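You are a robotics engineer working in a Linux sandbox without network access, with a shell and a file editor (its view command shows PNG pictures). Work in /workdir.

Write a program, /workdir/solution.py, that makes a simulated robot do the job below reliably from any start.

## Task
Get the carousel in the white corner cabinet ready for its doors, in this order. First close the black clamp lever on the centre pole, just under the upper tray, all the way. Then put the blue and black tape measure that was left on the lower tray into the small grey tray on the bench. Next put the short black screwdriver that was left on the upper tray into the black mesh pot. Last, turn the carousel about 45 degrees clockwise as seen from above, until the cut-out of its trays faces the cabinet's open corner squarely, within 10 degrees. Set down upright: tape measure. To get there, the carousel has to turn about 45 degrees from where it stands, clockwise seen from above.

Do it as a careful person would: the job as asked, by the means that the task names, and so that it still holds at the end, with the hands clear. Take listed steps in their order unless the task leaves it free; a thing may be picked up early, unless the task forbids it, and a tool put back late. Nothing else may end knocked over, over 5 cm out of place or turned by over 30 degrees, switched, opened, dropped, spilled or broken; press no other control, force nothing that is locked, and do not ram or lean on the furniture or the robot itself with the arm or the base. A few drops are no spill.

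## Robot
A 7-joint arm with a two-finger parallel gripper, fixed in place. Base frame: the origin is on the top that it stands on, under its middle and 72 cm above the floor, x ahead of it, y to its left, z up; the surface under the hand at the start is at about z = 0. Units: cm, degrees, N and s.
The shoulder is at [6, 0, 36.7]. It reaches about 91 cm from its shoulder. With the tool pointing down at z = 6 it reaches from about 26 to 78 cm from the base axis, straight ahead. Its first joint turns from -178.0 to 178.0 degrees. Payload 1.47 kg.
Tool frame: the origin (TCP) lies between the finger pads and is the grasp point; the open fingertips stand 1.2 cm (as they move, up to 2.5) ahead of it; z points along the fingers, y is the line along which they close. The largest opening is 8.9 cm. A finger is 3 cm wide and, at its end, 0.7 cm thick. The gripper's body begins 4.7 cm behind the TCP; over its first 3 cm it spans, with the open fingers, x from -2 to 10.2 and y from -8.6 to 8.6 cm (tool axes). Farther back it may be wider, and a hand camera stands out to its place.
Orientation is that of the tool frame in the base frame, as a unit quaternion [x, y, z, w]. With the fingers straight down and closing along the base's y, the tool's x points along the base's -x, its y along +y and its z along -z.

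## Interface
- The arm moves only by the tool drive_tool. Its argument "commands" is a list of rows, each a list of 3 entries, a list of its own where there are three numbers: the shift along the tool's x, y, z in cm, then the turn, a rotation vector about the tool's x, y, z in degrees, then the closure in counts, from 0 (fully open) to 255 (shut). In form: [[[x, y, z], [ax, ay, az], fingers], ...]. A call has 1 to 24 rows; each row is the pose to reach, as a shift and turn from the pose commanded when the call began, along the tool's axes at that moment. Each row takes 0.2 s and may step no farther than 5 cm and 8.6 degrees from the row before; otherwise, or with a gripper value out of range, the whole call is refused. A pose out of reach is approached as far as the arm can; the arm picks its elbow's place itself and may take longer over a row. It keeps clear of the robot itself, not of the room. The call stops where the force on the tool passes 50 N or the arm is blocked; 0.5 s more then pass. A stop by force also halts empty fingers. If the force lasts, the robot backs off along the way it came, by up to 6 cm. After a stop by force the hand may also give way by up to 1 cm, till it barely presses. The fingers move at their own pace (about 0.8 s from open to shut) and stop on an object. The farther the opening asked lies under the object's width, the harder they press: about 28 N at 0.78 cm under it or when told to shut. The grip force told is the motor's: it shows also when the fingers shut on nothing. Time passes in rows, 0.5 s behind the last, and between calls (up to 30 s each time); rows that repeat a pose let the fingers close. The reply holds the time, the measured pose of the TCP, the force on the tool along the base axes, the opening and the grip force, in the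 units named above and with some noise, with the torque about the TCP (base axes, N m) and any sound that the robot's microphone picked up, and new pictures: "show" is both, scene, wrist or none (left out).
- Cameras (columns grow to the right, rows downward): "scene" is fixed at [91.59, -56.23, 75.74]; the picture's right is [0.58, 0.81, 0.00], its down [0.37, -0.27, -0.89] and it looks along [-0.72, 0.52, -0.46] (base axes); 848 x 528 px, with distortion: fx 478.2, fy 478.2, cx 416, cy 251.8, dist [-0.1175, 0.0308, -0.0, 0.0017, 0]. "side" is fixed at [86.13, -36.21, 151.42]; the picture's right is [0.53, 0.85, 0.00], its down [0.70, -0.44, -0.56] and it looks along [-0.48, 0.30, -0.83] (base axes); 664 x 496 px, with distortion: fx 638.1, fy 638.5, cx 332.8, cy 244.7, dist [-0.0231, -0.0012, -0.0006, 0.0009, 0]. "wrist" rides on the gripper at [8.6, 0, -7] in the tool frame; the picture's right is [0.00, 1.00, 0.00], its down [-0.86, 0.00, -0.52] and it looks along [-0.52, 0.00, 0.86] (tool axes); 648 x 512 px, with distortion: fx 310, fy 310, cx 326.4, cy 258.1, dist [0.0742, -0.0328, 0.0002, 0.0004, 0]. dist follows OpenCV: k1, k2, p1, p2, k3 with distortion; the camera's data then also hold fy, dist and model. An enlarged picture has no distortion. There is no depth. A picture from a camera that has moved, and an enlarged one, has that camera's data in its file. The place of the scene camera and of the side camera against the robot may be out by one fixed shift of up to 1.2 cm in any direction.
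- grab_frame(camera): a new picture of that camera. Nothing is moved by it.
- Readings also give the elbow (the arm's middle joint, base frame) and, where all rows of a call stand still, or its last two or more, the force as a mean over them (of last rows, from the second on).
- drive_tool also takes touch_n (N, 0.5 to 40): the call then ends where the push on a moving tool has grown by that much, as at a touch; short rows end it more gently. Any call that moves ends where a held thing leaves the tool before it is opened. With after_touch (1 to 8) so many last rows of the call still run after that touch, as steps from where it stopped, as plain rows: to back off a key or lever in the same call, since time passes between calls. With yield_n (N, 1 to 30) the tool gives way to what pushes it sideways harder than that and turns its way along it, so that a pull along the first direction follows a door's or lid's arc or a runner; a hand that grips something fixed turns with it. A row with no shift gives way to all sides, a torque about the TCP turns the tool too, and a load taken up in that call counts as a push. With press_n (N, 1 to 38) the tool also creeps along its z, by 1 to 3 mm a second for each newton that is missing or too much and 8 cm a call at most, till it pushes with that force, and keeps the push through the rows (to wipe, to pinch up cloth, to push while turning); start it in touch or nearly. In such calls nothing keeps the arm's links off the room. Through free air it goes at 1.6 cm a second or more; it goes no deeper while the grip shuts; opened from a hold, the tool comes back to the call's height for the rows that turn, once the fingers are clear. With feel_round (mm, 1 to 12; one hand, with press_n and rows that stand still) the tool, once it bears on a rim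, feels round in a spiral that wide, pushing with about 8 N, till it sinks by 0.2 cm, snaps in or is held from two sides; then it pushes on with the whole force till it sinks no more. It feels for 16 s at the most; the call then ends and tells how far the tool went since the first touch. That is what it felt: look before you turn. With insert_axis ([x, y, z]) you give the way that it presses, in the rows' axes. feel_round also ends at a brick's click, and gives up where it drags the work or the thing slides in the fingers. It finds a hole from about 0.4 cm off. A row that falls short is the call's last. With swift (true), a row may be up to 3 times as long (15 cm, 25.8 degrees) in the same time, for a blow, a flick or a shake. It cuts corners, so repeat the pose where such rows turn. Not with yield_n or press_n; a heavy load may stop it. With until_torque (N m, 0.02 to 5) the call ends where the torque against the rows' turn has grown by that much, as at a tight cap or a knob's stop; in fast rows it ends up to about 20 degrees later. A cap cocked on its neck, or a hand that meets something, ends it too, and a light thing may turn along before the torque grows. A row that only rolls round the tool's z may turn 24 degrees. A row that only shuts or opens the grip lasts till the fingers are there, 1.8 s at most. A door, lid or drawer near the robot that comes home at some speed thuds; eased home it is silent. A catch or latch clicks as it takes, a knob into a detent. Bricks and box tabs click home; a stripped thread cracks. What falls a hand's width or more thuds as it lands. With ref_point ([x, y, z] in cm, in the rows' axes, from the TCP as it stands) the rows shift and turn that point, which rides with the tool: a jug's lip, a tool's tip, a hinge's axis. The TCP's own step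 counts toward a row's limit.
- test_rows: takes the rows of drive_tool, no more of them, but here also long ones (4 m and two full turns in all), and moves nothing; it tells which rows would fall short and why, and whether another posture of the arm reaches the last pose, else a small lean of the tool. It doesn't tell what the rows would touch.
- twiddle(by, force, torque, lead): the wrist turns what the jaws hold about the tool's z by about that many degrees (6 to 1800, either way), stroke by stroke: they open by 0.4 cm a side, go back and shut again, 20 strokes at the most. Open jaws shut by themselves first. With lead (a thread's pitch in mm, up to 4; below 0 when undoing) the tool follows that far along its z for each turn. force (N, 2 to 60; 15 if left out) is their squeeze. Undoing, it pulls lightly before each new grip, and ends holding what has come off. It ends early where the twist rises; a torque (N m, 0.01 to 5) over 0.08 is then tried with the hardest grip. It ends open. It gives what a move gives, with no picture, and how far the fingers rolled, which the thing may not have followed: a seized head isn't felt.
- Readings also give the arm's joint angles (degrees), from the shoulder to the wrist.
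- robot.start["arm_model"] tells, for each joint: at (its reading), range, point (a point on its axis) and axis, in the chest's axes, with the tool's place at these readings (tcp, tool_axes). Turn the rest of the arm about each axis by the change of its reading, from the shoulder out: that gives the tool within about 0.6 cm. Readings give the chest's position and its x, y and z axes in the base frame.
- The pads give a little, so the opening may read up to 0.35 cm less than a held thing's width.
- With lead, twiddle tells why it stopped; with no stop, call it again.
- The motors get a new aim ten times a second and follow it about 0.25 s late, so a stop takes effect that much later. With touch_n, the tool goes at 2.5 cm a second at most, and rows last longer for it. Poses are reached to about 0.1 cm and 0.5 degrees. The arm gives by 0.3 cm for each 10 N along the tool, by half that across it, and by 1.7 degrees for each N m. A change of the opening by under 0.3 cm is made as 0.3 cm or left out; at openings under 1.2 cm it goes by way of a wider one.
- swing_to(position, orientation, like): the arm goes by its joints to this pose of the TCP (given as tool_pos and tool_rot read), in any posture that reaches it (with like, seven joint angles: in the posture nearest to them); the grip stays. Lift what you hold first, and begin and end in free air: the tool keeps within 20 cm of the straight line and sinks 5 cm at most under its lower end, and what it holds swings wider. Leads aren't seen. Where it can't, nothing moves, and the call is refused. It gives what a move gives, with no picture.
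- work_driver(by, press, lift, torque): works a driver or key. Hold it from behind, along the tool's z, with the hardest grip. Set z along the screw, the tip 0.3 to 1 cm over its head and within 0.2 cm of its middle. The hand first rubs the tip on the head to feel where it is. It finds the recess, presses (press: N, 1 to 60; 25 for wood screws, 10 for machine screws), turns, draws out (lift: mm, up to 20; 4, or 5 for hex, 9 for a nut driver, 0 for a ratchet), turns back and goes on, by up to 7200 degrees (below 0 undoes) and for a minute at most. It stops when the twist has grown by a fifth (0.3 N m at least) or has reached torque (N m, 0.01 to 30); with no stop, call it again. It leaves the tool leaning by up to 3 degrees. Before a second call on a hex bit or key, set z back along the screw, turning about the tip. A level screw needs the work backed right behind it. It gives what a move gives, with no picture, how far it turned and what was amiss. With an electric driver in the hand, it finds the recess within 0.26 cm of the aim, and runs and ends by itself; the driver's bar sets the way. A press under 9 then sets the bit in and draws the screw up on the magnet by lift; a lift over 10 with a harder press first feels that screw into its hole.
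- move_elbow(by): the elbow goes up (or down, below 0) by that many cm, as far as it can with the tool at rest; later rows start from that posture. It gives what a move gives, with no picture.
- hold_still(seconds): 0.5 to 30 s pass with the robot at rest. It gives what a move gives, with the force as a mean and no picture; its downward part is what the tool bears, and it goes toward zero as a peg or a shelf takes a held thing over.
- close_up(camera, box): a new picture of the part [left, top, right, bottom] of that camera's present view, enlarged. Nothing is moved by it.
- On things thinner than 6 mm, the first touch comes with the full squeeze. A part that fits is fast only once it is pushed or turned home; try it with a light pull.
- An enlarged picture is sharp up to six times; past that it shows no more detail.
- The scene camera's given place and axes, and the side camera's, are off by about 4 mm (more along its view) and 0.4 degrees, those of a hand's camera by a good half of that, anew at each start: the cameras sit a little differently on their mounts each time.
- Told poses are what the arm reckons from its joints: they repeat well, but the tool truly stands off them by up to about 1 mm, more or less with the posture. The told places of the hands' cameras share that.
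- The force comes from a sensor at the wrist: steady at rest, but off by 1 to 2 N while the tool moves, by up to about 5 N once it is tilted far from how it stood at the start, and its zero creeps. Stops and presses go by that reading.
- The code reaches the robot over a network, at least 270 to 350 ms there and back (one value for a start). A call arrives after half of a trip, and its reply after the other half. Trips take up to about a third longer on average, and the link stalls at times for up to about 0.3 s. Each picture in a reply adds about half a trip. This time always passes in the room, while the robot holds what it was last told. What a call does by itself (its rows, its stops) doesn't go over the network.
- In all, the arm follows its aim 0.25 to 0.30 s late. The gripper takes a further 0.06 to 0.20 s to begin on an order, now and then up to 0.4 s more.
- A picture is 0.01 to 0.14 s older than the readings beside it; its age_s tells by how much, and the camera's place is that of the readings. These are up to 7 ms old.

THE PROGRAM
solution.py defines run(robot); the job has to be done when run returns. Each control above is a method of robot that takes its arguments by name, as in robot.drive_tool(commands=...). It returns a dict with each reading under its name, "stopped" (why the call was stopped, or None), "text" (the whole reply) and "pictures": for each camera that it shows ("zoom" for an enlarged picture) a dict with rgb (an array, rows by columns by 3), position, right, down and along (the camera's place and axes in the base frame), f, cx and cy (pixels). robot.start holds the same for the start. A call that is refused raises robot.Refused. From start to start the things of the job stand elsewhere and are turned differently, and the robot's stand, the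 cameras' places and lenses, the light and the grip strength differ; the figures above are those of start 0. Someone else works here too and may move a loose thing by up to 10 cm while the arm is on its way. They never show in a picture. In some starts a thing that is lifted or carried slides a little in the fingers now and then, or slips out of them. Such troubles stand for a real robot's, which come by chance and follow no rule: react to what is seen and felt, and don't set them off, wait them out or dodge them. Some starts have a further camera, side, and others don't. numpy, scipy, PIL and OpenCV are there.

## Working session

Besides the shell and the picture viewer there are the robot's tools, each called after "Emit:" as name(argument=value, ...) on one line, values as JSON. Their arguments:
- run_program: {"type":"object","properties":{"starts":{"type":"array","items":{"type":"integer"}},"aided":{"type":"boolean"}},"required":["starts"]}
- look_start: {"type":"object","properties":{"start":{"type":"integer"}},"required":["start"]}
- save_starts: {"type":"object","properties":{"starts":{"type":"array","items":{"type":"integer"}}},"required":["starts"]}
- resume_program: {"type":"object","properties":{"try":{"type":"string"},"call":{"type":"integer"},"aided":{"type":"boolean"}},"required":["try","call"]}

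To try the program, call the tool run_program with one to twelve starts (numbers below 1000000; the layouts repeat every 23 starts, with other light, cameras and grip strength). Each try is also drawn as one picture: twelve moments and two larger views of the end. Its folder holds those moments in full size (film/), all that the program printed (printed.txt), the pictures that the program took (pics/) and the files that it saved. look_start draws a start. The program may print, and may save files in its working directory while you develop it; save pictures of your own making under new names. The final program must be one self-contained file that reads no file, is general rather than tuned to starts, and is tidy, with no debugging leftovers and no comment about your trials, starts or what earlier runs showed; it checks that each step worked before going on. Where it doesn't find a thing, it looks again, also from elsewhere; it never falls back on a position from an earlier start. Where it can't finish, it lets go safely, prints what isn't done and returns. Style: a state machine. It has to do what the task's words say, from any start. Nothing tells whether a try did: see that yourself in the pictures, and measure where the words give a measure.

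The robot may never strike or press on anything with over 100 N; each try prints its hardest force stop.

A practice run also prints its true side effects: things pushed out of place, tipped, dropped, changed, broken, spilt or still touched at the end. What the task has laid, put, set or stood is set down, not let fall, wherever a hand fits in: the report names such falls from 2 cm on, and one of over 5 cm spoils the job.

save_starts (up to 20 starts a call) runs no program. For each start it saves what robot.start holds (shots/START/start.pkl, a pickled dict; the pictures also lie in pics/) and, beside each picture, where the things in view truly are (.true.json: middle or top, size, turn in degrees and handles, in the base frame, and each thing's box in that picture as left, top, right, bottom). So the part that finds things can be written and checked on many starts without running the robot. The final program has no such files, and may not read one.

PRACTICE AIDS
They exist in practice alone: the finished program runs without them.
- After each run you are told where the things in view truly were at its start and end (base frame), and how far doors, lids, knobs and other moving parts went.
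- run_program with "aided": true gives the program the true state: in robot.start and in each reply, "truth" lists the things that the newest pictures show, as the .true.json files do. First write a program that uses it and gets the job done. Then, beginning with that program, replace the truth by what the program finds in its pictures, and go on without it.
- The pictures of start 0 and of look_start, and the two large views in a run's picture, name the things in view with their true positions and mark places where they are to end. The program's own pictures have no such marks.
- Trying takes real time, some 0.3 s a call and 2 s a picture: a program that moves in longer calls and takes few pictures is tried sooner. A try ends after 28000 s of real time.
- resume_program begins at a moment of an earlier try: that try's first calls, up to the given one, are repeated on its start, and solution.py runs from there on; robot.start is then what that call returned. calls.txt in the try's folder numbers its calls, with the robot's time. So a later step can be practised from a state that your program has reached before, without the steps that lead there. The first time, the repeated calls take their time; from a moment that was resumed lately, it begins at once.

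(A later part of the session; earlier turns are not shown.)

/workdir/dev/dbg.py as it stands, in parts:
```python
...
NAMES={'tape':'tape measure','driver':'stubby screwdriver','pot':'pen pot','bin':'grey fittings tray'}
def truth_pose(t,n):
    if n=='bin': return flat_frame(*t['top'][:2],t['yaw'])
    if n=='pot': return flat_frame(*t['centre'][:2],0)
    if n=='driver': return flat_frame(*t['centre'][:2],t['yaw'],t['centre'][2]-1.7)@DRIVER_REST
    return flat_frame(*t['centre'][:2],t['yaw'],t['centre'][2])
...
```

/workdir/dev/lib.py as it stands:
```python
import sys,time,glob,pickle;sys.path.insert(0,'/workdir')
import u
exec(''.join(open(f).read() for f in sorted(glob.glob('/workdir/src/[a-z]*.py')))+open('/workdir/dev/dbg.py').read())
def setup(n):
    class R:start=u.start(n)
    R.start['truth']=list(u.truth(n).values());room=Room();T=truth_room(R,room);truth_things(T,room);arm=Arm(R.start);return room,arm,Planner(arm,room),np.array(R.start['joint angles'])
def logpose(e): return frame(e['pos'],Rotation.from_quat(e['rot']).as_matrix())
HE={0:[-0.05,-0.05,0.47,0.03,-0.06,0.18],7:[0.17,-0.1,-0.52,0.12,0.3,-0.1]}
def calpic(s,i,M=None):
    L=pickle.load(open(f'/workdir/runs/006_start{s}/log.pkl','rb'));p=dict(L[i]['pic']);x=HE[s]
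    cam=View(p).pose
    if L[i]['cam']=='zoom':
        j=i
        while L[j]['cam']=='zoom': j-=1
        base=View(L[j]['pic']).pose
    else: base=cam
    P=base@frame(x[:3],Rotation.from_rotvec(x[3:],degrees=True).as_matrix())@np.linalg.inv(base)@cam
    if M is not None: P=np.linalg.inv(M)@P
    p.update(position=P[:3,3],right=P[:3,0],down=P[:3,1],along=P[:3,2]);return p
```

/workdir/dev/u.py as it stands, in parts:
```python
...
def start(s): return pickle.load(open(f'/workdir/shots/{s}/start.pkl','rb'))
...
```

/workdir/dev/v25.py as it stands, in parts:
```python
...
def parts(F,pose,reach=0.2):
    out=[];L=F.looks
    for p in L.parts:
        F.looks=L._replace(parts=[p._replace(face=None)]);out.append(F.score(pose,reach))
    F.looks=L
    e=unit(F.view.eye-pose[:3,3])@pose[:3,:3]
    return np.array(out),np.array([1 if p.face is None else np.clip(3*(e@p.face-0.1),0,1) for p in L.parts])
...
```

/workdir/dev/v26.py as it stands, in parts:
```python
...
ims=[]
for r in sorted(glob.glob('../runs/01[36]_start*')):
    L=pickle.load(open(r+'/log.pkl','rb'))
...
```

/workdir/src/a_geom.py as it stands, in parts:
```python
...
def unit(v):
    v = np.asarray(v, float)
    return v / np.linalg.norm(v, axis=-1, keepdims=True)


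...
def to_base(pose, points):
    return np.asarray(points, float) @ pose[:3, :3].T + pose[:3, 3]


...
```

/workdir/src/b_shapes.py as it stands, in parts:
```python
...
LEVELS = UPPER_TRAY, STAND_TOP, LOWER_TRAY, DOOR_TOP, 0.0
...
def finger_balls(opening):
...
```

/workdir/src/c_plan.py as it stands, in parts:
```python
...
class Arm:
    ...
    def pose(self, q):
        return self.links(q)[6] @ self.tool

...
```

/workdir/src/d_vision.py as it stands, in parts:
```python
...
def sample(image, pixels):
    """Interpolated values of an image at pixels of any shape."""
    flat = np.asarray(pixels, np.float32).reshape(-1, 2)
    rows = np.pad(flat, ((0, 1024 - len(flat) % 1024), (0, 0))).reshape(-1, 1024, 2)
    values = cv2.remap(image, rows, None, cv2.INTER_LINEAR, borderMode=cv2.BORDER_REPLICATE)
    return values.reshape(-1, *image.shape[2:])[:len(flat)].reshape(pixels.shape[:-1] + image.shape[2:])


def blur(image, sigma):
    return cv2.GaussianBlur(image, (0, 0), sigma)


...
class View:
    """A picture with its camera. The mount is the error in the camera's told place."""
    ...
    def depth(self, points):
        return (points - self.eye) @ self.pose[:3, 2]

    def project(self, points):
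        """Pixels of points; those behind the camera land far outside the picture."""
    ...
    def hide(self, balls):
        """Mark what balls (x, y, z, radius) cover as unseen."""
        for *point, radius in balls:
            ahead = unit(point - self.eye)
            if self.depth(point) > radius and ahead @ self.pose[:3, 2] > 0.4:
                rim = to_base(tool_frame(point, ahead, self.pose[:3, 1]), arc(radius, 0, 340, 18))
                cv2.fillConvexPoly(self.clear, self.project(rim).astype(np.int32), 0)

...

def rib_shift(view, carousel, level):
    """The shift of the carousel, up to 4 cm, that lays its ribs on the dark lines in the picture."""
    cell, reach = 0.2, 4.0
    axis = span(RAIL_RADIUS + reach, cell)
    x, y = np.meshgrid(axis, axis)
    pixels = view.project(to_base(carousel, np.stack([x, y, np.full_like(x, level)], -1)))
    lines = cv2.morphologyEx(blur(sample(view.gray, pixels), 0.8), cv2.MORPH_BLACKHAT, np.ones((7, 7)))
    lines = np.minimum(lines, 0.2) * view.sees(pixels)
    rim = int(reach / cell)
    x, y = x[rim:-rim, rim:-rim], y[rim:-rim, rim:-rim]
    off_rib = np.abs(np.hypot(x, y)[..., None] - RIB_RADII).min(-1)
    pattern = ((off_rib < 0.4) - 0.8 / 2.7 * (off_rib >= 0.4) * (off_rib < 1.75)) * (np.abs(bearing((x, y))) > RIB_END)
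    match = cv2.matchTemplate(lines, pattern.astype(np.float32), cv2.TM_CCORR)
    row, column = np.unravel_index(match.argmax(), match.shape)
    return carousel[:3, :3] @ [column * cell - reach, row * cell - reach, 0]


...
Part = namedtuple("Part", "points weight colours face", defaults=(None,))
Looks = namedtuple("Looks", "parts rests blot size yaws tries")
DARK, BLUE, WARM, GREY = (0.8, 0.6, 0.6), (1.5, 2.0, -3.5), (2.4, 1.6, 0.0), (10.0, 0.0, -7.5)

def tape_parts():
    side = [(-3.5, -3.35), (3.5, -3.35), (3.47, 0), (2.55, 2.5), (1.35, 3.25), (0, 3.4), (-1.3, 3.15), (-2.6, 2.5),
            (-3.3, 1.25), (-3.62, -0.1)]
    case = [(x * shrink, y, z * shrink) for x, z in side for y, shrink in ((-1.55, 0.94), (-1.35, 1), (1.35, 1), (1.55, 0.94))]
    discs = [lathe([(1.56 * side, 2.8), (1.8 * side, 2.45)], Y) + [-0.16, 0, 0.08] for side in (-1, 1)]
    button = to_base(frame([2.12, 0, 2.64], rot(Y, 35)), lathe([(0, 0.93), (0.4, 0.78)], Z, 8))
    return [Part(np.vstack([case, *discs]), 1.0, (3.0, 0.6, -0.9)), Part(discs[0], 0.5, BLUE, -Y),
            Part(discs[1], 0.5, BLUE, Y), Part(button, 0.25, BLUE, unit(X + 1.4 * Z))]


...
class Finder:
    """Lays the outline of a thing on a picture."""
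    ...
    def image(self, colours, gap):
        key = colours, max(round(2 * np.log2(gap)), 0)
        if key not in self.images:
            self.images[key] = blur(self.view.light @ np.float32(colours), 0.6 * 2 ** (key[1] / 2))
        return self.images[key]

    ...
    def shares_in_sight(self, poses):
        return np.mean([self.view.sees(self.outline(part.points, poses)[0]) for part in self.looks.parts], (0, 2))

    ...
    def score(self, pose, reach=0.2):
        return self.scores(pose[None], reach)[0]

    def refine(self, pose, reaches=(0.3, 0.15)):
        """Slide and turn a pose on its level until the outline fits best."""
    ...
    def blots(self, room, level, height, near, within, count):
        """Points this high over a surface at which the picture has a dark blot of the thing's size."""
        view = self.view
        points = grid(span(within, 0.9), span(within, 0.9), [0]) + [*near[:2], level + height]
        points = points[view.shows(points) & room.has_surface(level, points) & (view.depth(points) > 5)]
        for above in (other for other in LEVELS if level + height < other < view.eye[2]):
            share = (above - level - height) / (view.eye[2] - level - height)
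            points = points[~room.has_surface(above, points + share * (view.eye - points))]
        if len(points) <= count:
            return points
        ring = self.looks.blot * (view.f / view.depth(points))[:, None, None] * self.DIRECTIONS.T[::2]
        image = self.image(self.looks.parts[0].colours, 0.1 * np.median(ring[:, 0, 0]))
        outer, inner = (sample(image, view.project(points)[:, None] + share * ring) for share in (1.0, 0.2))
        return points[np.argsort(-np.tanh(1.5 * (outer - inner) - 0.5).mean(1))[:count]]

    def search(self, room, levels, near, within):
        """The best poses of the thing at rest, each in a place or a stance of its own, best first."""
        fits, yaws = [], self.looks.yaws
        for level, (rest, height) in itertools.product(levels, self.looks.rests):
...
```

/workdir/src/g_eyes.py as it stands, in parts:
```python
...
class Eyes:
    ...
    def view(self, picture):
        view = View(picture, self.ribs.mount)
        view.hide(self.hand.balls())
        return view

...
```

View /workdir/m.png

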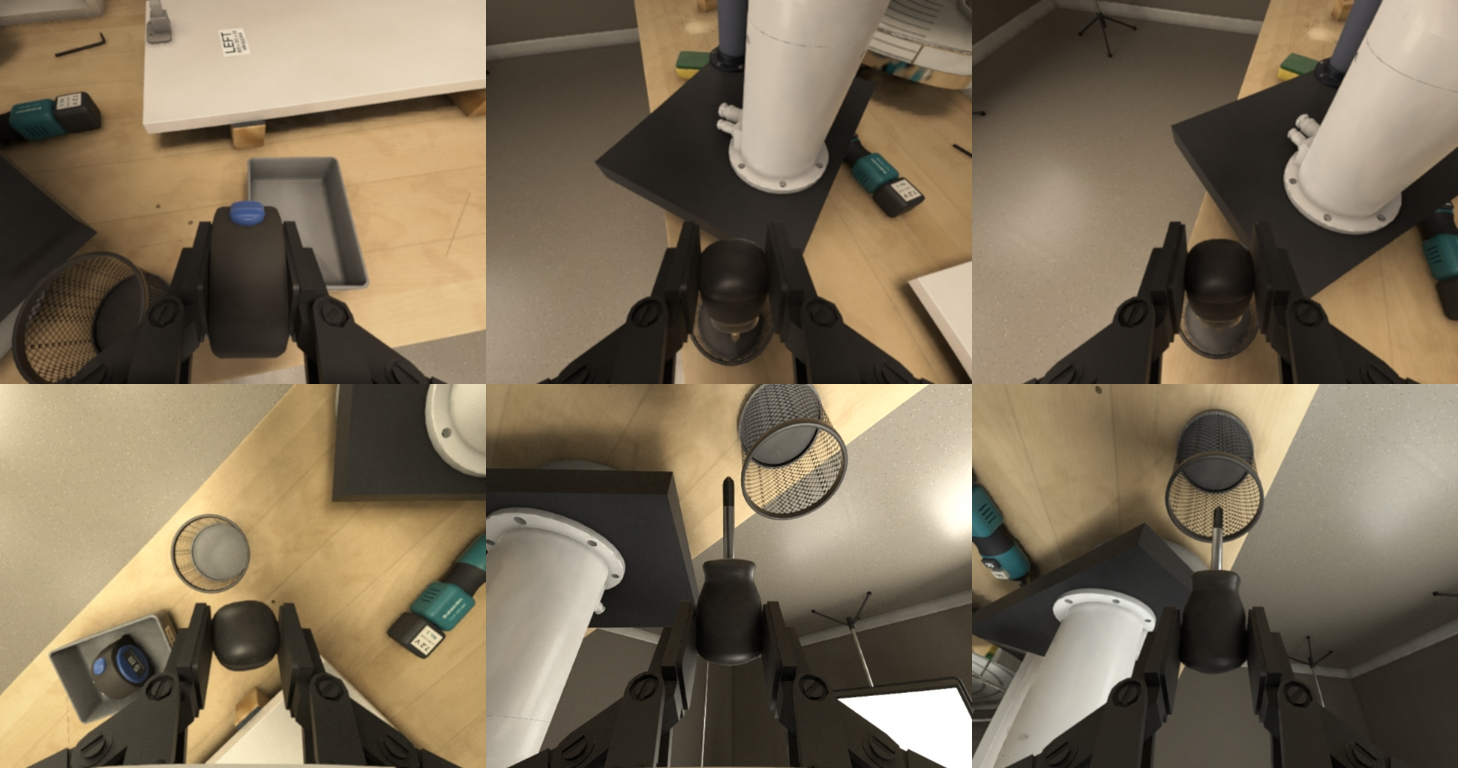

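```bash
cd /workdir; cp -r src dev/src_016; python - <<'EOF'
import re
p='src/d_vision.py';s=open(p).read()
s=s.replace("""    return [Part(np.vstack([case, *discs]), 1.0, (3.0, 0.6, -0.9)), Part(discs[0], 0.5, BLUE, -Y),
            Part(discs[1], 0.5, BLUE, Y), Part(button, 0.25, BLUE, unit(X + 1.4 * Z))]""",
"""    return [Part(np.vstack([case, *discs]), 1.0, (3.0, 0.6, -0.9)), Part(discs[0], 0.8, BLUE, -Y),
            Part(discs[1], 0.8, BLUE, Y), Part(button, 0.7, BLUE, unit(X + 1.4 * Z))]""")
s=s.replace("""        ring = self.looks.blot * (view.f / view.depth(points))[:, None, None] * self.DIRECTIONS.T[::2]
        image = self.image(self.looks.parts[0].colours, 0.1 * np.median(ring[:, 0, 0]))
        outer, inner = (sample(image, view.project(points)[:, None] + share * ring) for share in (1.0, 0.2))
        return points[np.argsort(-np.tanh(1.5 * (outer - inner) - 0.5).mean(1))[:count]]
""","""        ring = self.looks.blot * (view.f / view.depth(points))[:, None, None] * self.DIRECTIONS.T[::2]
        middle, size, likeness = view.project(points)[:, None], np.median(ring[:, 0, 0]), 0
        for colours in {part.colours for part in self.looks.parts}:
            image = self.image(colours, 0.1 * size)
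            inside = cv2.erode(image, np.ones((int(size) | 1,) * 2)) if colours == BLUE else image
            likeness += np.tanh(1.5 * (sample(image, middle + ring) - sample(inside, middle + 0.2 * ring)) - 0.5).mean(1)
        return points[np.argsort(-likeness)[:count]]
""")
s=s.replace('"""Points this high over a surface at which the picture has a dark blot of the thing\'s size."""','"""Points this high over a surface at which the picture has a blot of the thing\'s size and colours."""')
open(p,'w').write(s)
EOF
cd dev; cat > v27.py <<'EOF'
# tape search on all logged wrist pictures: best true score/err and best false score
from lib import *
np.set_printoptions(precision=2,suppress=True,linewidth=200)
name=sys.argv[1];key=NAMES[name];rows=[]
for r in sorted(glob.glob('../runs/01[36]_start*')):
    n=int(r.split('start')[1]);room,arm,pl,q=setup(n)
    L=pickle.load(open(r+'/log.pkl','rb'));seen=[]
    for i,e in enumerate(L):
        if e['cam']!='wrist' or 'pos' not in e or e['w']<6: continue
        if any(np.linalg.norm(np.array(e['pos'])-p)<1 for p in seen): continue
        seen.append(np.array(e['pos']))
        T={t['name']:t for t in e['truth'] or []}
        if 'carousel' in T: room.turn=T['carousel']['now']
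        v=View(e['pic']);fb=finger_balls(e['w']);v.hide(np.column_stack([to_base(logpose(e),fb[:,:3]),fb[:,3]+.35]))
        F=Finder(name,v);fits=F.search(room,LEVELS,v.eye+30*v.pose[:3,2],55);fits=[F.refine(f) for f in fits[:4]]
        P=truth_pose(T[key],name) if key in T else None
        err=[np.linalg.norm(f[:3,3]-P[:3,3]) if P is not None else 99 for f in fits];sc=[F.score(f) for f in fits]
        tr=[(round(s,2),round(x,2),k) for k,(s,x) in enumerate(zip(sc,err)) if x<1.5][:1];fa=[(round(s,2),round(x),f[:3,3].round().tolist()) for s,x,f in zip(sc,err,fits) if x>=1.5][:1]
        vis=F.shares_in_sight(P[None])[0] if P is not None else 0
        if vis>0.5 or (fa and fa[0][0]>0.45): print(r[8:],i,e['tag'][:12],'vis %.1f'%vis,'z %.0f d %.0f'%(P[2,3],np.linalg.norm(P[:3,3]-v.eye)) if P is not None else '',str(tr).replace('np.float64',''),str(fa).replace('np.float64',''))
EOF
OMP_NUM_THREADS=1 python v27.py tape
```

```text
013_start0 0  vis 1.0 z 13 d 70 [((0.68), (0.23), 0)] [((0.43), 24, [15.0, 15.0, 3.0])]
013_start0 3  vis 1.0 z 13 d 60 [] [((0.36), 65, [29.0, 100.0, 13.0])]
013_start0 4  vis 1.0 z 13 d 53 [] [((0.31), 37, [27.0, 54.0, 44.0])]
013_start0 5 find driver vis 0.7 z 13 d 60 [] [((0.37), 65, [30.0, 100.0, 13.0])]
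013_start0 11 find tape vis 1.0 z 13 d 26 [((0.76), (0.39), 0)] [((0.61), 29, [-7.0, 37.0, 3.0])]
013_start0 15 measure_leve vis 1.0 z 13 d 26 [((0.77), (0.21), 0)] [((0.38), 29, [-7.0, 36.0, 3.0])]
013_start0 19 confirm tape vis 1.0 z 13 d 20 [((0.77), (0.21), 0)] [((0.34), 44, [-22.0, 37.0, 3.0])]
013_start0 22 find bin vis 1.0 z 4 d 44 [((0.69), (0.44), 0)] [((0.49), 3, [30.0, -28.0, 3.0])]
013_start0 38 driver_is_in vis 0.8 z 4 d 25 [] [((0.42), 3, [29.0, -24.0, 3.0])]
013_start4 0  vis 1.0 z 13 d 62 [] [((0.44), 37, [20.0, 11.0, 3.0])]
013_start4 3  vis 1.0 z 13 d 63 [] [((0.37), 32, [11.0, 52.0, 44.0])]
013_start4 4  vis 1.0 z 13 d 55 [] [((0.42), 33, [13.0, 53.0, 44.0])]
013_start4 5 find driver vis 0.7 z 13 d 63 [] [((0.33), 57, [27.0, 100.0, 13.0])]
013_start4 7 find pot vis 0.0 z 13 d 80 [] [((0.51), 37, [7.0, 9.0, 13.0])]
013_start4 11 find tape vis 1.0 z 13 d 37 [((0.83), (0.41), 0)] []
013_start4 15 measure_leve vis 1.0 z 13 d 37 [((0.81), (0.21), 0)] [((0.61), 21, [-8.0, 38.0, 3.0])]
013_start4 19 confirm tape vis 1.0 z 13 d 17 [((0.86), (0.32), 0)] [((0.55), 57, [-35.0, 12.0, 3.0])]
013_start4 22 find bin vis 1.0 z 4 d 45 [((0.7), (0.4), 0)] [((0.53), 3, [37.0, -30.0, 3.0])]
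016_start1 0  vis 1.0 z 13 d 63 [] [((0.42), 56, [19.0, -26.0, 2.0])]
016_start1 3  vis 0.6 z 13 d 60 [] [((0.38), 64, [42.0, 91.0, 13.0])]
016_start1 11 find tape vis 1.0 z 13 d 27 [((0.91), (0.22), 0)] [((0.35), 36, [48.0, 56.0, 3.0])]
016_start1 15 measure_leve vis 1.0 z 13 d 27 [((0.88), (0.11), 0)] [((0.55), 28, [0.0, 30.0, 3.0])]
016_start1 19 confirm tape vis 1.0 z 13 d 18 [((0.73), (0.45), 0)] [((0.49), 10, [23.0, 38.0, 13.0])]
016_start1 22 find bin vis 1.0 z 4 d 45 [((0.71), (0.38), 0)] [((0.44), 20, [20.0, -27.0, 2.0])]
016_start1 29 find driver vis 0.0 z 4 d 91 [] [((0.48), 96, [11.0, 45.0, 44.0])]
016_start1 34 driver_is_in vis 1.0 z 4 d 38 [((0.63), (0.8), 0)] [((0.53), 3, [38.0, -41.0, 3.0])]
016_start10 0  vis 1.0 z 13 d 62 [] [((0.5), 33, [20.0, 9.0, 3.0])]
016_start10 3  vis 1.0 z 13 d 63 [] [((0.31), 53, [34.0, 92.0, 13.0])]
016_start10 4  vis 1.0 z 13 d 56 [] [((0.3), 33, [28.0, 49.0, 44.0])]
016_start10 11 find tape vis 1.0 z 13 d 39 [((0.87), (0.38), 0)] [((0.57), 27, [-1.0, 31.0, 3.0])]
016_start10 15 measure_leve vis 1.0 z 13 d 36 [((0.85), (0.41), 0)] [((0.37), 2, [22.0, 42.0, 11.0])]
016_start10 19 confirm tape vis 1.0 z 13 d 18 [((0.78), (0.17), 0)] [((0.4), 4, [25.0, 43.0, 13.0])]
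016_start10 20 confirm tape vis 0.8 z 13 d 12 [] [((0.42), 21, [16.0, -24.0, 2.0])]
016_start10 21 confirm bin vis 0.8 z 14 d 12 [] [((0.44), 12, [43.0, -33.0, 3.0])]
016_start10 22 find bin vis 1.0 z 4 d 45 [((0.76), (0.47), 0)] [((0.52), 3, [32.0, -25.0, 3.0])]
016_start10 34 driver_is_in vis 1.0 z 4 d 24 [((0.64), (0.38), 0)] [((0.54), 3, [32.0, -25.0, 3.0])]
016_start12 3  vis 1.0 z 13 d 66 [] [((0.35), 49, [-22.0, 24.0, 3.0])]
016_start12 4  vis 1.0 z 13 d 61 [] [((0.31), 30, [-7.0, 37.0, 3.0])]
016_start12 5 find driver vis 1.0 z 13 d 66 [] [((0.33), 35, [7.0, 43.0, 44.0])]
016_start12 7 find pot vis 0.0 z 13 d 89 [] [((0.48), 48, [7.0, 9.0, 13.0])]
016_start12 11 find tape vis 1.0 z 13 d 44 [((0.81), (0.56), 0)] [((0.56), 30, [-6.0, 36.0, 3.0])]
016_start12 15 measure_leve vis 1.0 z 13 d 43 [((0.81), (0.65), 0)] [((0.54), 2, [15.0, 57.0, 13.0])]
016_start12 19 confirm tape vis 1.0 z 13 d 15 [((0.71), (0.34), 0)] [((0.3), 3, [12.0, 57.0, 11.0])]
016_start12 22 find bin vis 1.0 z 4 d 47 [((0.51), (0.82), 0)] [((0.39), 23, [15.0, -21.0, 2.0])]
016_start12 27 find tape vis 1.0 z 4 d 35 [((0.71), (0.47), 0)] [((0.47), 2, [30.0, -41.0, 3.0])]
016_start12 29 confirm tape vis 1.0 z 4 d 19 [((0.71), (0.48), 0)] [((0.41), 4, [34.0, -38.0, 3.0])]
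016_start12 37 find tape vis 1.0 z 4 d 35 [((0.79), (0.43), 0)] [((0.46), 4, [33.0, -40.0, 3.0])]
016_start12 43 find tape vis 1.0 z 4 d 46 [((0.63), (0.4), 0)] [((0.53), 2, [29.0, -40.0, 3.0])]
016_start12 56 find tape vis 1.0 z 4 d 47 [((0.5), (0.73), 2)] [((0.52), 56, [-8.0, 3.0, 13.0])]
016_start12 59 find tape vis 1.0 z 4 d 46 [((0.63), (0.36), 0)] [((0.53), 2, [30.0, -40.0, 3.0])]
016_start12 79 find tape vis 0.0 z 4 d 50 [] [((0.63), 59, [-1.0, 12.0, 13.0])]
016_start12 80 find tape vis 0.0 z 4 d 75 [] [((0.52), 106, [-46.0, 38.0, 3.0])]
016_start12 83 find tape vis 0.0 z 4 d 47 [] [((0.61), 58, [12.0, 16.0, 13.0])]
016_start12 91 find tape vis 0.0 z 4 d 66 [] [((0.55), 70, [-12.0, 18.0, 13.0])]
016_start12 102 find tape vis 0.0 z 4 d 66 [] [((0.51), 70, [-12.0, 18.0, 13.0])]
016_start2 0  vis 1.0 z 13 d 73 [] [((0.44), 39, [17.0, 13.0, 3.0])]
016_start2 3  vis 1.0 z 13 d 65 [] [((0.3), 39, [14.0, 13.0, 3.0])]
016_start2 7  vis 1.0 z 13 d 59 [] [((0.31), 34, [21.0, 38.0, 44.0])]
016_start2 8 find driver vis 1.0 z 13 d 65 [] [((0.3), 48, [39.0, 95.0, 13.0])]
016_start2 14 find tape vis 1.0 z 13 d 41 [((0.8), (0.5), 0)] []
016_start2 18 measure_leve vis 1.0 z 13 d 40 [((0.84), (0.35), 0)] []
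016_start2 22 confirm tape vis 1.0 z 13 d 19 [((0.78), (0.25), 0)] [((0.38), 5, [21.0, 46.0, 13.0])]
016_start2 25 find bin vis 1.0 z 4 d 46 [] [((0.48), 4, [25.0, -28.0, 3.0])]
016_start2 30 find tape vis 1.0 z 4 d 35 [((0.71), (0.39), 0)] [((0.53), 4, [25.0, -28.0, 3.0])]
016_start2 33 find tape vis 1.0 z 4 d 46 [((0.61), (0.43), 0)] [((0.47), 13, [11.0, -19.0, 2.0])]
016_start2 36 find tape vis 0.3 z 4 d 42 [] [((0.68), 45, [12.0, 16.0, 13.0])]
016_start3 3  vis 1.0 z 13 d 62 [] [((0.38), 37, [-24.0, 24.0, 2.0])]
016_start3 4  vis 1.0 z 13 d 53 [] [((0.37), 71, [50.0, 95.0, 13.0])]
016_start3 7 find pot vis 0.0 z 13 d 74 [] [((0.49), 29, [7.0, 9.0, 13.0])]
016_start3 11 find tape vis 1.0 z 13 d 32 [((0.88), (0.29), 0)] [((0.42), 2, [6.0, 39.0, 11.0])]
016_start3 15 measure_leve vis 1.0 z 13 d 33 [((0.88), (0.07), 0)] [((0.45), 2, [6.0, 38.0, 11.0])]
016_start3 19 confirm tape vis 1.0 z 13 d 16 [((0.79), (0.15), 0)] [((0.48), 2, [7.0, 39.0, 11.0])]
016_start3 20 confirm tape vis 0.9 z 13 d 12 [] [((0.46), 22, [19.0, -21.0, 2.0])]
016_start3 21 confirm bin vis 0.8 z 15 d 12 [] [((0.39), 13, [37.0, -47.0, 3.0])]
016_start3 22 find bin vis 1.0 z 4 d 45 [((0.51), (1.07), 0)] [((0.46), 4, [36.0, -33.0, 3.0])]
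016_start3 27 find tape vis 1.0 z 4 d 35 [((0.58), (0.82), 0)] [((0.53), 4, [35.0, -32.0, 3.0])]
016_start3 33 find tape vis 1.0 z 4 d 44 [((0.57), (0.75), 0)] [((0.49), 4, [36.0, -33.0, 3.0])]
016_start3 36 find tape vis 0.0 z 4 d 47 [] [((0.57), 57, [-5.0, 9.0, 13.0])]
016_start3 41 find tape vis 0.0 z 4 d 71 [] [((0.53), 98, [-14.0, 52.0, 13.0])]
016_start3 44 find tape vis 0.0 z 4 d 50 [] [((0.63), 57, [-2.0, 11.0, 13.0])]
016_start3 49 find tape vis 0.0 z 4 d 47 [] [((0.65), 54, [12.0, 16.0, 13.0])]
016_start3 59 find tape vis 0.0 z 4 d 49 [] [((0.53), 60, [-5.0, 12.0, 13.0])]
016_start3 62 find tape vis 0.0 z 4 d 63 [] [((0.57), 78, [-3.0, 35.0, 13.0])]
016_start3 67 find tape vis 0.0 z 4 d 62 [] [((0.62), 82, [-8.0, 37.0, 3.0])]
016_start3 69 find tape vis 0.0 z 4 d 57 [] [((0.53), 88, [-15.0, 40.0, 3.0])]
016_start3 72 find tape vis 0.0 z 4 d 60 [] [((0.63), 82, [-8.0, 37.0, 3.0])]
016_start5 3  vis 1.0 z 13 d 63 [] [((0.31), 64, [30.0, 97.0, 13.0])]
016_start5 4  vis 1.0 z 13 d 54 [] [((0.31), 72, [50.0, 97.0, 13.0])]
016_start5 13 find driver vis 1.0 z 13 d 63 [] [((0.32), 63, [29.0, 96.0, 13.0])]
016_start5 19 find tape vis 1.0 z 13 d 35 [((0.82), (0.56), 0)] []
016_start5 23 measure_leve vis 1.0 z 13 d 35 [((0.81), (0.47), 0)] []
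016_start5 27 confirm tape vis 1.0 z 13 d 20 [((0.88), (0.39), 0)] [((0.46), 5, [12.0, 32.0, 13.0])]
016_start5 30 find bin vis 1.0 z 4 d 45 [((0.78), (0.46), 0)] [((0.52), 3, [37.0, -30.0, 3.0])]
016_start5 40 find driver vis 0.0 z 4 d 80 [] [((0.48), 136, [18.0, 103.0, 13.0])]
016_start5 52 find driver vis 1.0 z 4 d 45 [((0.64), (0.44), 0)] [((0.51), 2, [36.0, -30.0, 3.0])]
016_start5 55 find driver vis 1.0 z 4 d 45 [] [((0.46), 4, [32.0, -28.0, 3.0])]
016_start5 63 find driver vis 0.0 z 4 d 46 [] [((0.58), 46, [12.0, 8.0, 13.0])]
016_start5 74 find driver vis 0.0 z 4 d 54 [] [((0.61), 76, [-5.0, 34.0, 3.0])]
016_start5 77 find driver vis 0.0 z 4 d 51 [] [((0.46), 77, [-5.0, 34.0, 3.0])]
016_start5 102 driver_is_in vis 0.6 z 4 d 25 [((0.46), (0.93), 0)] [((0.42), 21, [16.0, -21.0, 3.0])]
```

```bash
cd /workdir/dev; cat > v28.py <<'EOF'
from lib import *
np.set_printoptions(precision=2,suppress=True,linewidth=200)
ims=[]
for r,i in (('016_start3',19),('016_start3',27),('016_start3',49),('016_start3',67),('016_start2',36),('016_start12',11),('016_start5',19),('013_start0',11),('016_start10',22)):
    L=pickle.load(open(f'../runs/{r}/log.pkl','rb'));v=View(L[i]['pic']);b=blur(v.light[...,2]-v.light[...,1],1)
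    ims.append(cv2.resize(np.hstack([L[i]['pic']['rgb'][...,::-1],cv2.applyColorMap(np.clip(b*255/0.8,0,255).astype(np.uint8),cv2.COLORMAP_JET)]),(648,256)))
    print(r,i,np.percentile(b,[5,50,95,99,99.9,100]))
cv2.imwrite('../m.png',np.vstack([np.hstack(ims[i:i+3]) for i in range(0,len(ims),3)]))
EOF
OMP_NUM_THREADS=1 python v28.py
```

```text
016_start3 19 [-0.24 -0.06 -0.01  0.2   0.43  0.47]
016_start3 27 [-0.24 -0.08 -0.01  0.02  0.23  0.45]
016_start3 49 [-0.25 -0.07  0.02  0.12  0.13  0.18]
016_start3 67 [-0.26 -0.09 -0.03 -0.02  0.    0.02]
016_start2 36 [-0.39 -0.23 -0.13 -0.03  0.02  0.3 ]
016_start12 11 [-0.28 -0.1  -0.05 -0.03  0.26  0.34]
016_start5 19 [-0.28 -0.11 -0.06 -0.04  0.22  0.36]
013_start0 11 [-0.36 -0.17 -0.12 -0.1   0.19  0.31]
016_start10 22 [-0.32 -0.14 -0.07 -0.04  0.1   0.38]
```

View /workdir/m.png

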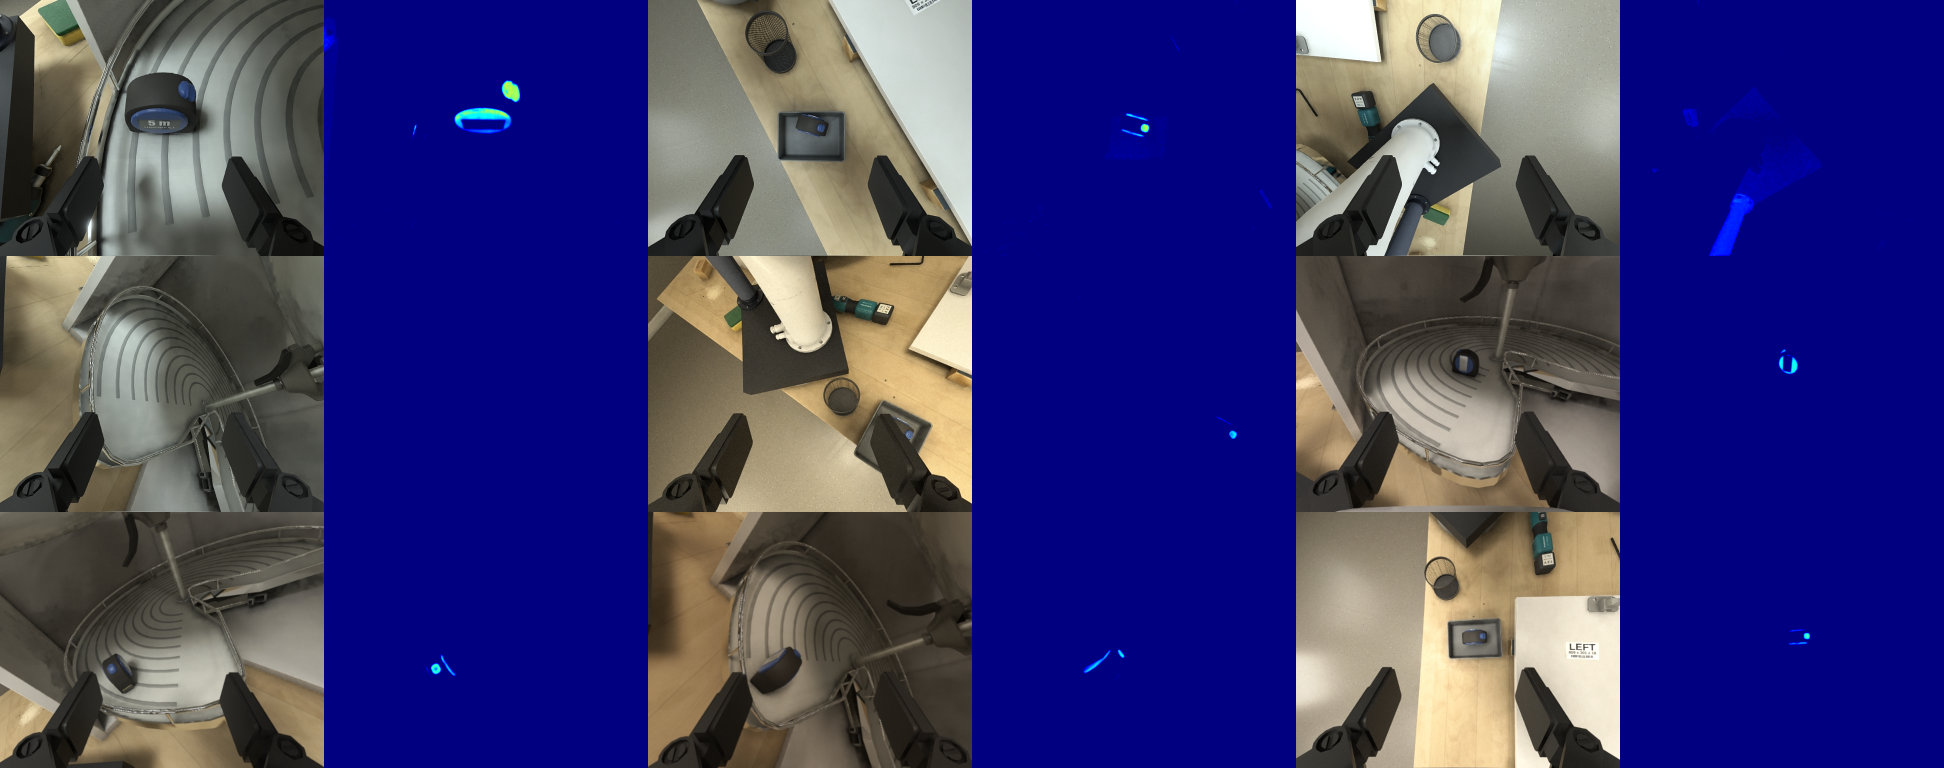

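```bash
cd /workdir; python - <<'EOF'
p='src/d_vision.py';s=open(p).read()
s=s.replace("DARK, BLUE, WARM, GREY = (0.8, 0.6, 0.6), (1.5, 2.0, -3.5),","DARK, BLUE, WARM, GREY = (0.8, 0.6, 0.6), (0.0, 8.0, -8.0),")
s=s.replace("""            self.images[key] = blur(self.view.light @ np.float32(colours), 0.6 * 2 ** (key[1] / 2))
""","""            mix = self.view.light @ np.float32(colours)
            self.images[key] = blur(np.minimum(mix, 0) if colours == BLUE else mix, 0.6 * 2 ** (key[1] / 2))
""")
open(p,'w').write(s)
EOF
cd dev; python - <<'EOF'
from lib import *
c=[]
for n in list(range(23))+list(range(1012,1052)):
    v=View(u.start(n)['pictures']['wrist']);b=blur(v.light[...,2]-v.light[...,1],1);c.append(np.percentile(b,90))
print(np.round(np.sort(c)[::4],2),max(c))
EOF
python - <<'EOF'
s=open('v27.py').read()
s=s[:s.index("        if vis>0.5")]+"""        rows.append((r[8:],i,vis,P[2,3] if P is not None else -1,np.linalg.norm(P[:3,3]-v.eye) if P is not None else 0,tr[0] if tr else (0,9,9),fa[0] if fa else (0,0,0)))
f=lambda x:str(x).replace('np.float64','')
for lo,hi in((30,50),(10,16),(0,6)):
    R=[x for x in rows if x[2]>.9 and lo<x[3]<hi and 14<x[4]<50]
    print('z',lo,'scores',np.sort([x[5][0] for x in R]));print('  err',np.sort([x[5][1] for x in R]));print('  notfirst',f([(x[0],x[1]) for x in R if x[5][2]>0]))
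print('false',f(sorted([(x[6],x[0],x[1]) for x in rows if x[6][1]>6],reverse=True)[:8]))
"""
open('v27.py','w').write(s)
EOF
OMP_NUM_THREADS=1 python v27.py tape & OMP_NUM_THREADS=1 python v27.py driver > /tmp/drv.txt; wait; cat /tmp/drv.txt
```

```text
[-0.17 -0.09 -0.08 -0.08 -0.07 -0.07 -0.06 -0.05 -0.05 -0.05 -0.04 -0.04 -0.03 -0.02 -0.02 -0.01] 0.007340164
z 30 scores []
  err []
  notfirst []
z 10 scores [0.73 0.76 0.76 0.77 0.77 0.79 0.8  0.82 0.84 0.85 0.86 0.86 0.86 0.86 0.87 0.88 0.89 0.9  0.9  0.91 0.91 0.92 0.95 0.95]
  err [0.07 0.11 0.12 0.17 0.21 0.21 0.22 0.22 0.25 0.25 0.29 0.34 0.34 0.34 0.38 0.39 0.4  0.41 0.45 0.48 0.5  0.56 0.59 0.68]
  notfirst []
z 0 scores [0.51 0.54 0.56 0.56 0.6  0.63 0.63 0.65 0.67 0.69 0.71 0.71 0.72 0.72 0.73 0.75 0.76 0.76 0.77 0.82 0.84 0.85]
  err [0.36 0.38 0.39 0.39 0.4  0.41 0.43 0.43 0.44 0.44 0.46 0.47 0.47 0.48 0.49 0.76 0.8  0.93 0.99 1.06 1.09 1.31]
  notfirst [('016_start2', 25)]
false [(((0.68), 45, [12.0, 16.0, 13.0]), '016_start2', 36), (((0.66), 22, [-8.0, 38.0, 3.0]), '013_start4', 11), (((0.63), 82, [-8.0, 37.0, 3.0]), '016_start3', 72), (((0.63), 59, [-1.0, 12.0, 13.0]), '016_start12', 79), (((0.63), 57, [-2.0, 11.0, 13.0]), '016_start3', 44), (((0.62), 82, [-8.0, 37.0, 3.0]), '016_start3', 67), (((0.61), 123, [-44.0, 77.0, 3.0]), '016_start2', 38), (((0.61), 76, [-5.0, 34.0, 3.0]), '016_start5', 74)]
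z 30 scores [0.   0.73 0.75 0.78 0.79 0.79 0.79 0.79 0.8  0.8  0.81 0.81 0.81 0.81 0.81 0.81 0.81 0.81 0.82 0.82 0.82 0.82 0.82 0.83 0.83 0.83 0.84 0.84 0.85 0.85 0.86 0.86 0.86 0.86 0.86 0.87 0.87 0.88 0.88
 0.88]
  err [0.04 0.05 0.06 0.07 0.08 0.09 0.11 0.12 0.13 0.14 0.15 0.15 0.15 0.15 0.16 0.16 0.17 0.17 0.18 0.21 0.22 0.23 0.24 0.24 0.24 0.25 0.25 0.26 0.26 0.27 0.3  0.31 0.32 0.32 0.36 0.36 0.41 0.42 0.47
 9.  ]
  notfirst [('016_start3', 64)]
z 10 scores []
  err []
  notfirst []
z 0 scores [0 0 0 0]
  err [9 9 9 9]
  notfirst [('013_start0', 38), ('016_start1', 34), ('016_start10', 34), ('016_start5', 102)]
false [(((0.66), 54, [31.0, 77.0, 1.0]), '013_start0', 11), (((0.63), 61, [50.0, 66.0, 1.0]), '016_start5', 74), (((0.63), 53, [34.0, 73.0, 1.0]), '016_start2', 14), (((0.62), 57, [-1.0, 9.0, 11.0]), '016_start3', 44), (((0.61), 55, [15.0, 106.0, 42.0]), '016_start3', 67), (((0.6), 71, [54.0, 95.0, 11.0]), '016_start2', 7), (((0.6), 47, [-1.0, 9.0, 11.0]), '016_start12', 79), (((0.59), 75, [87.0, 39.0, 1.0]), '016_start2', 0)]
```

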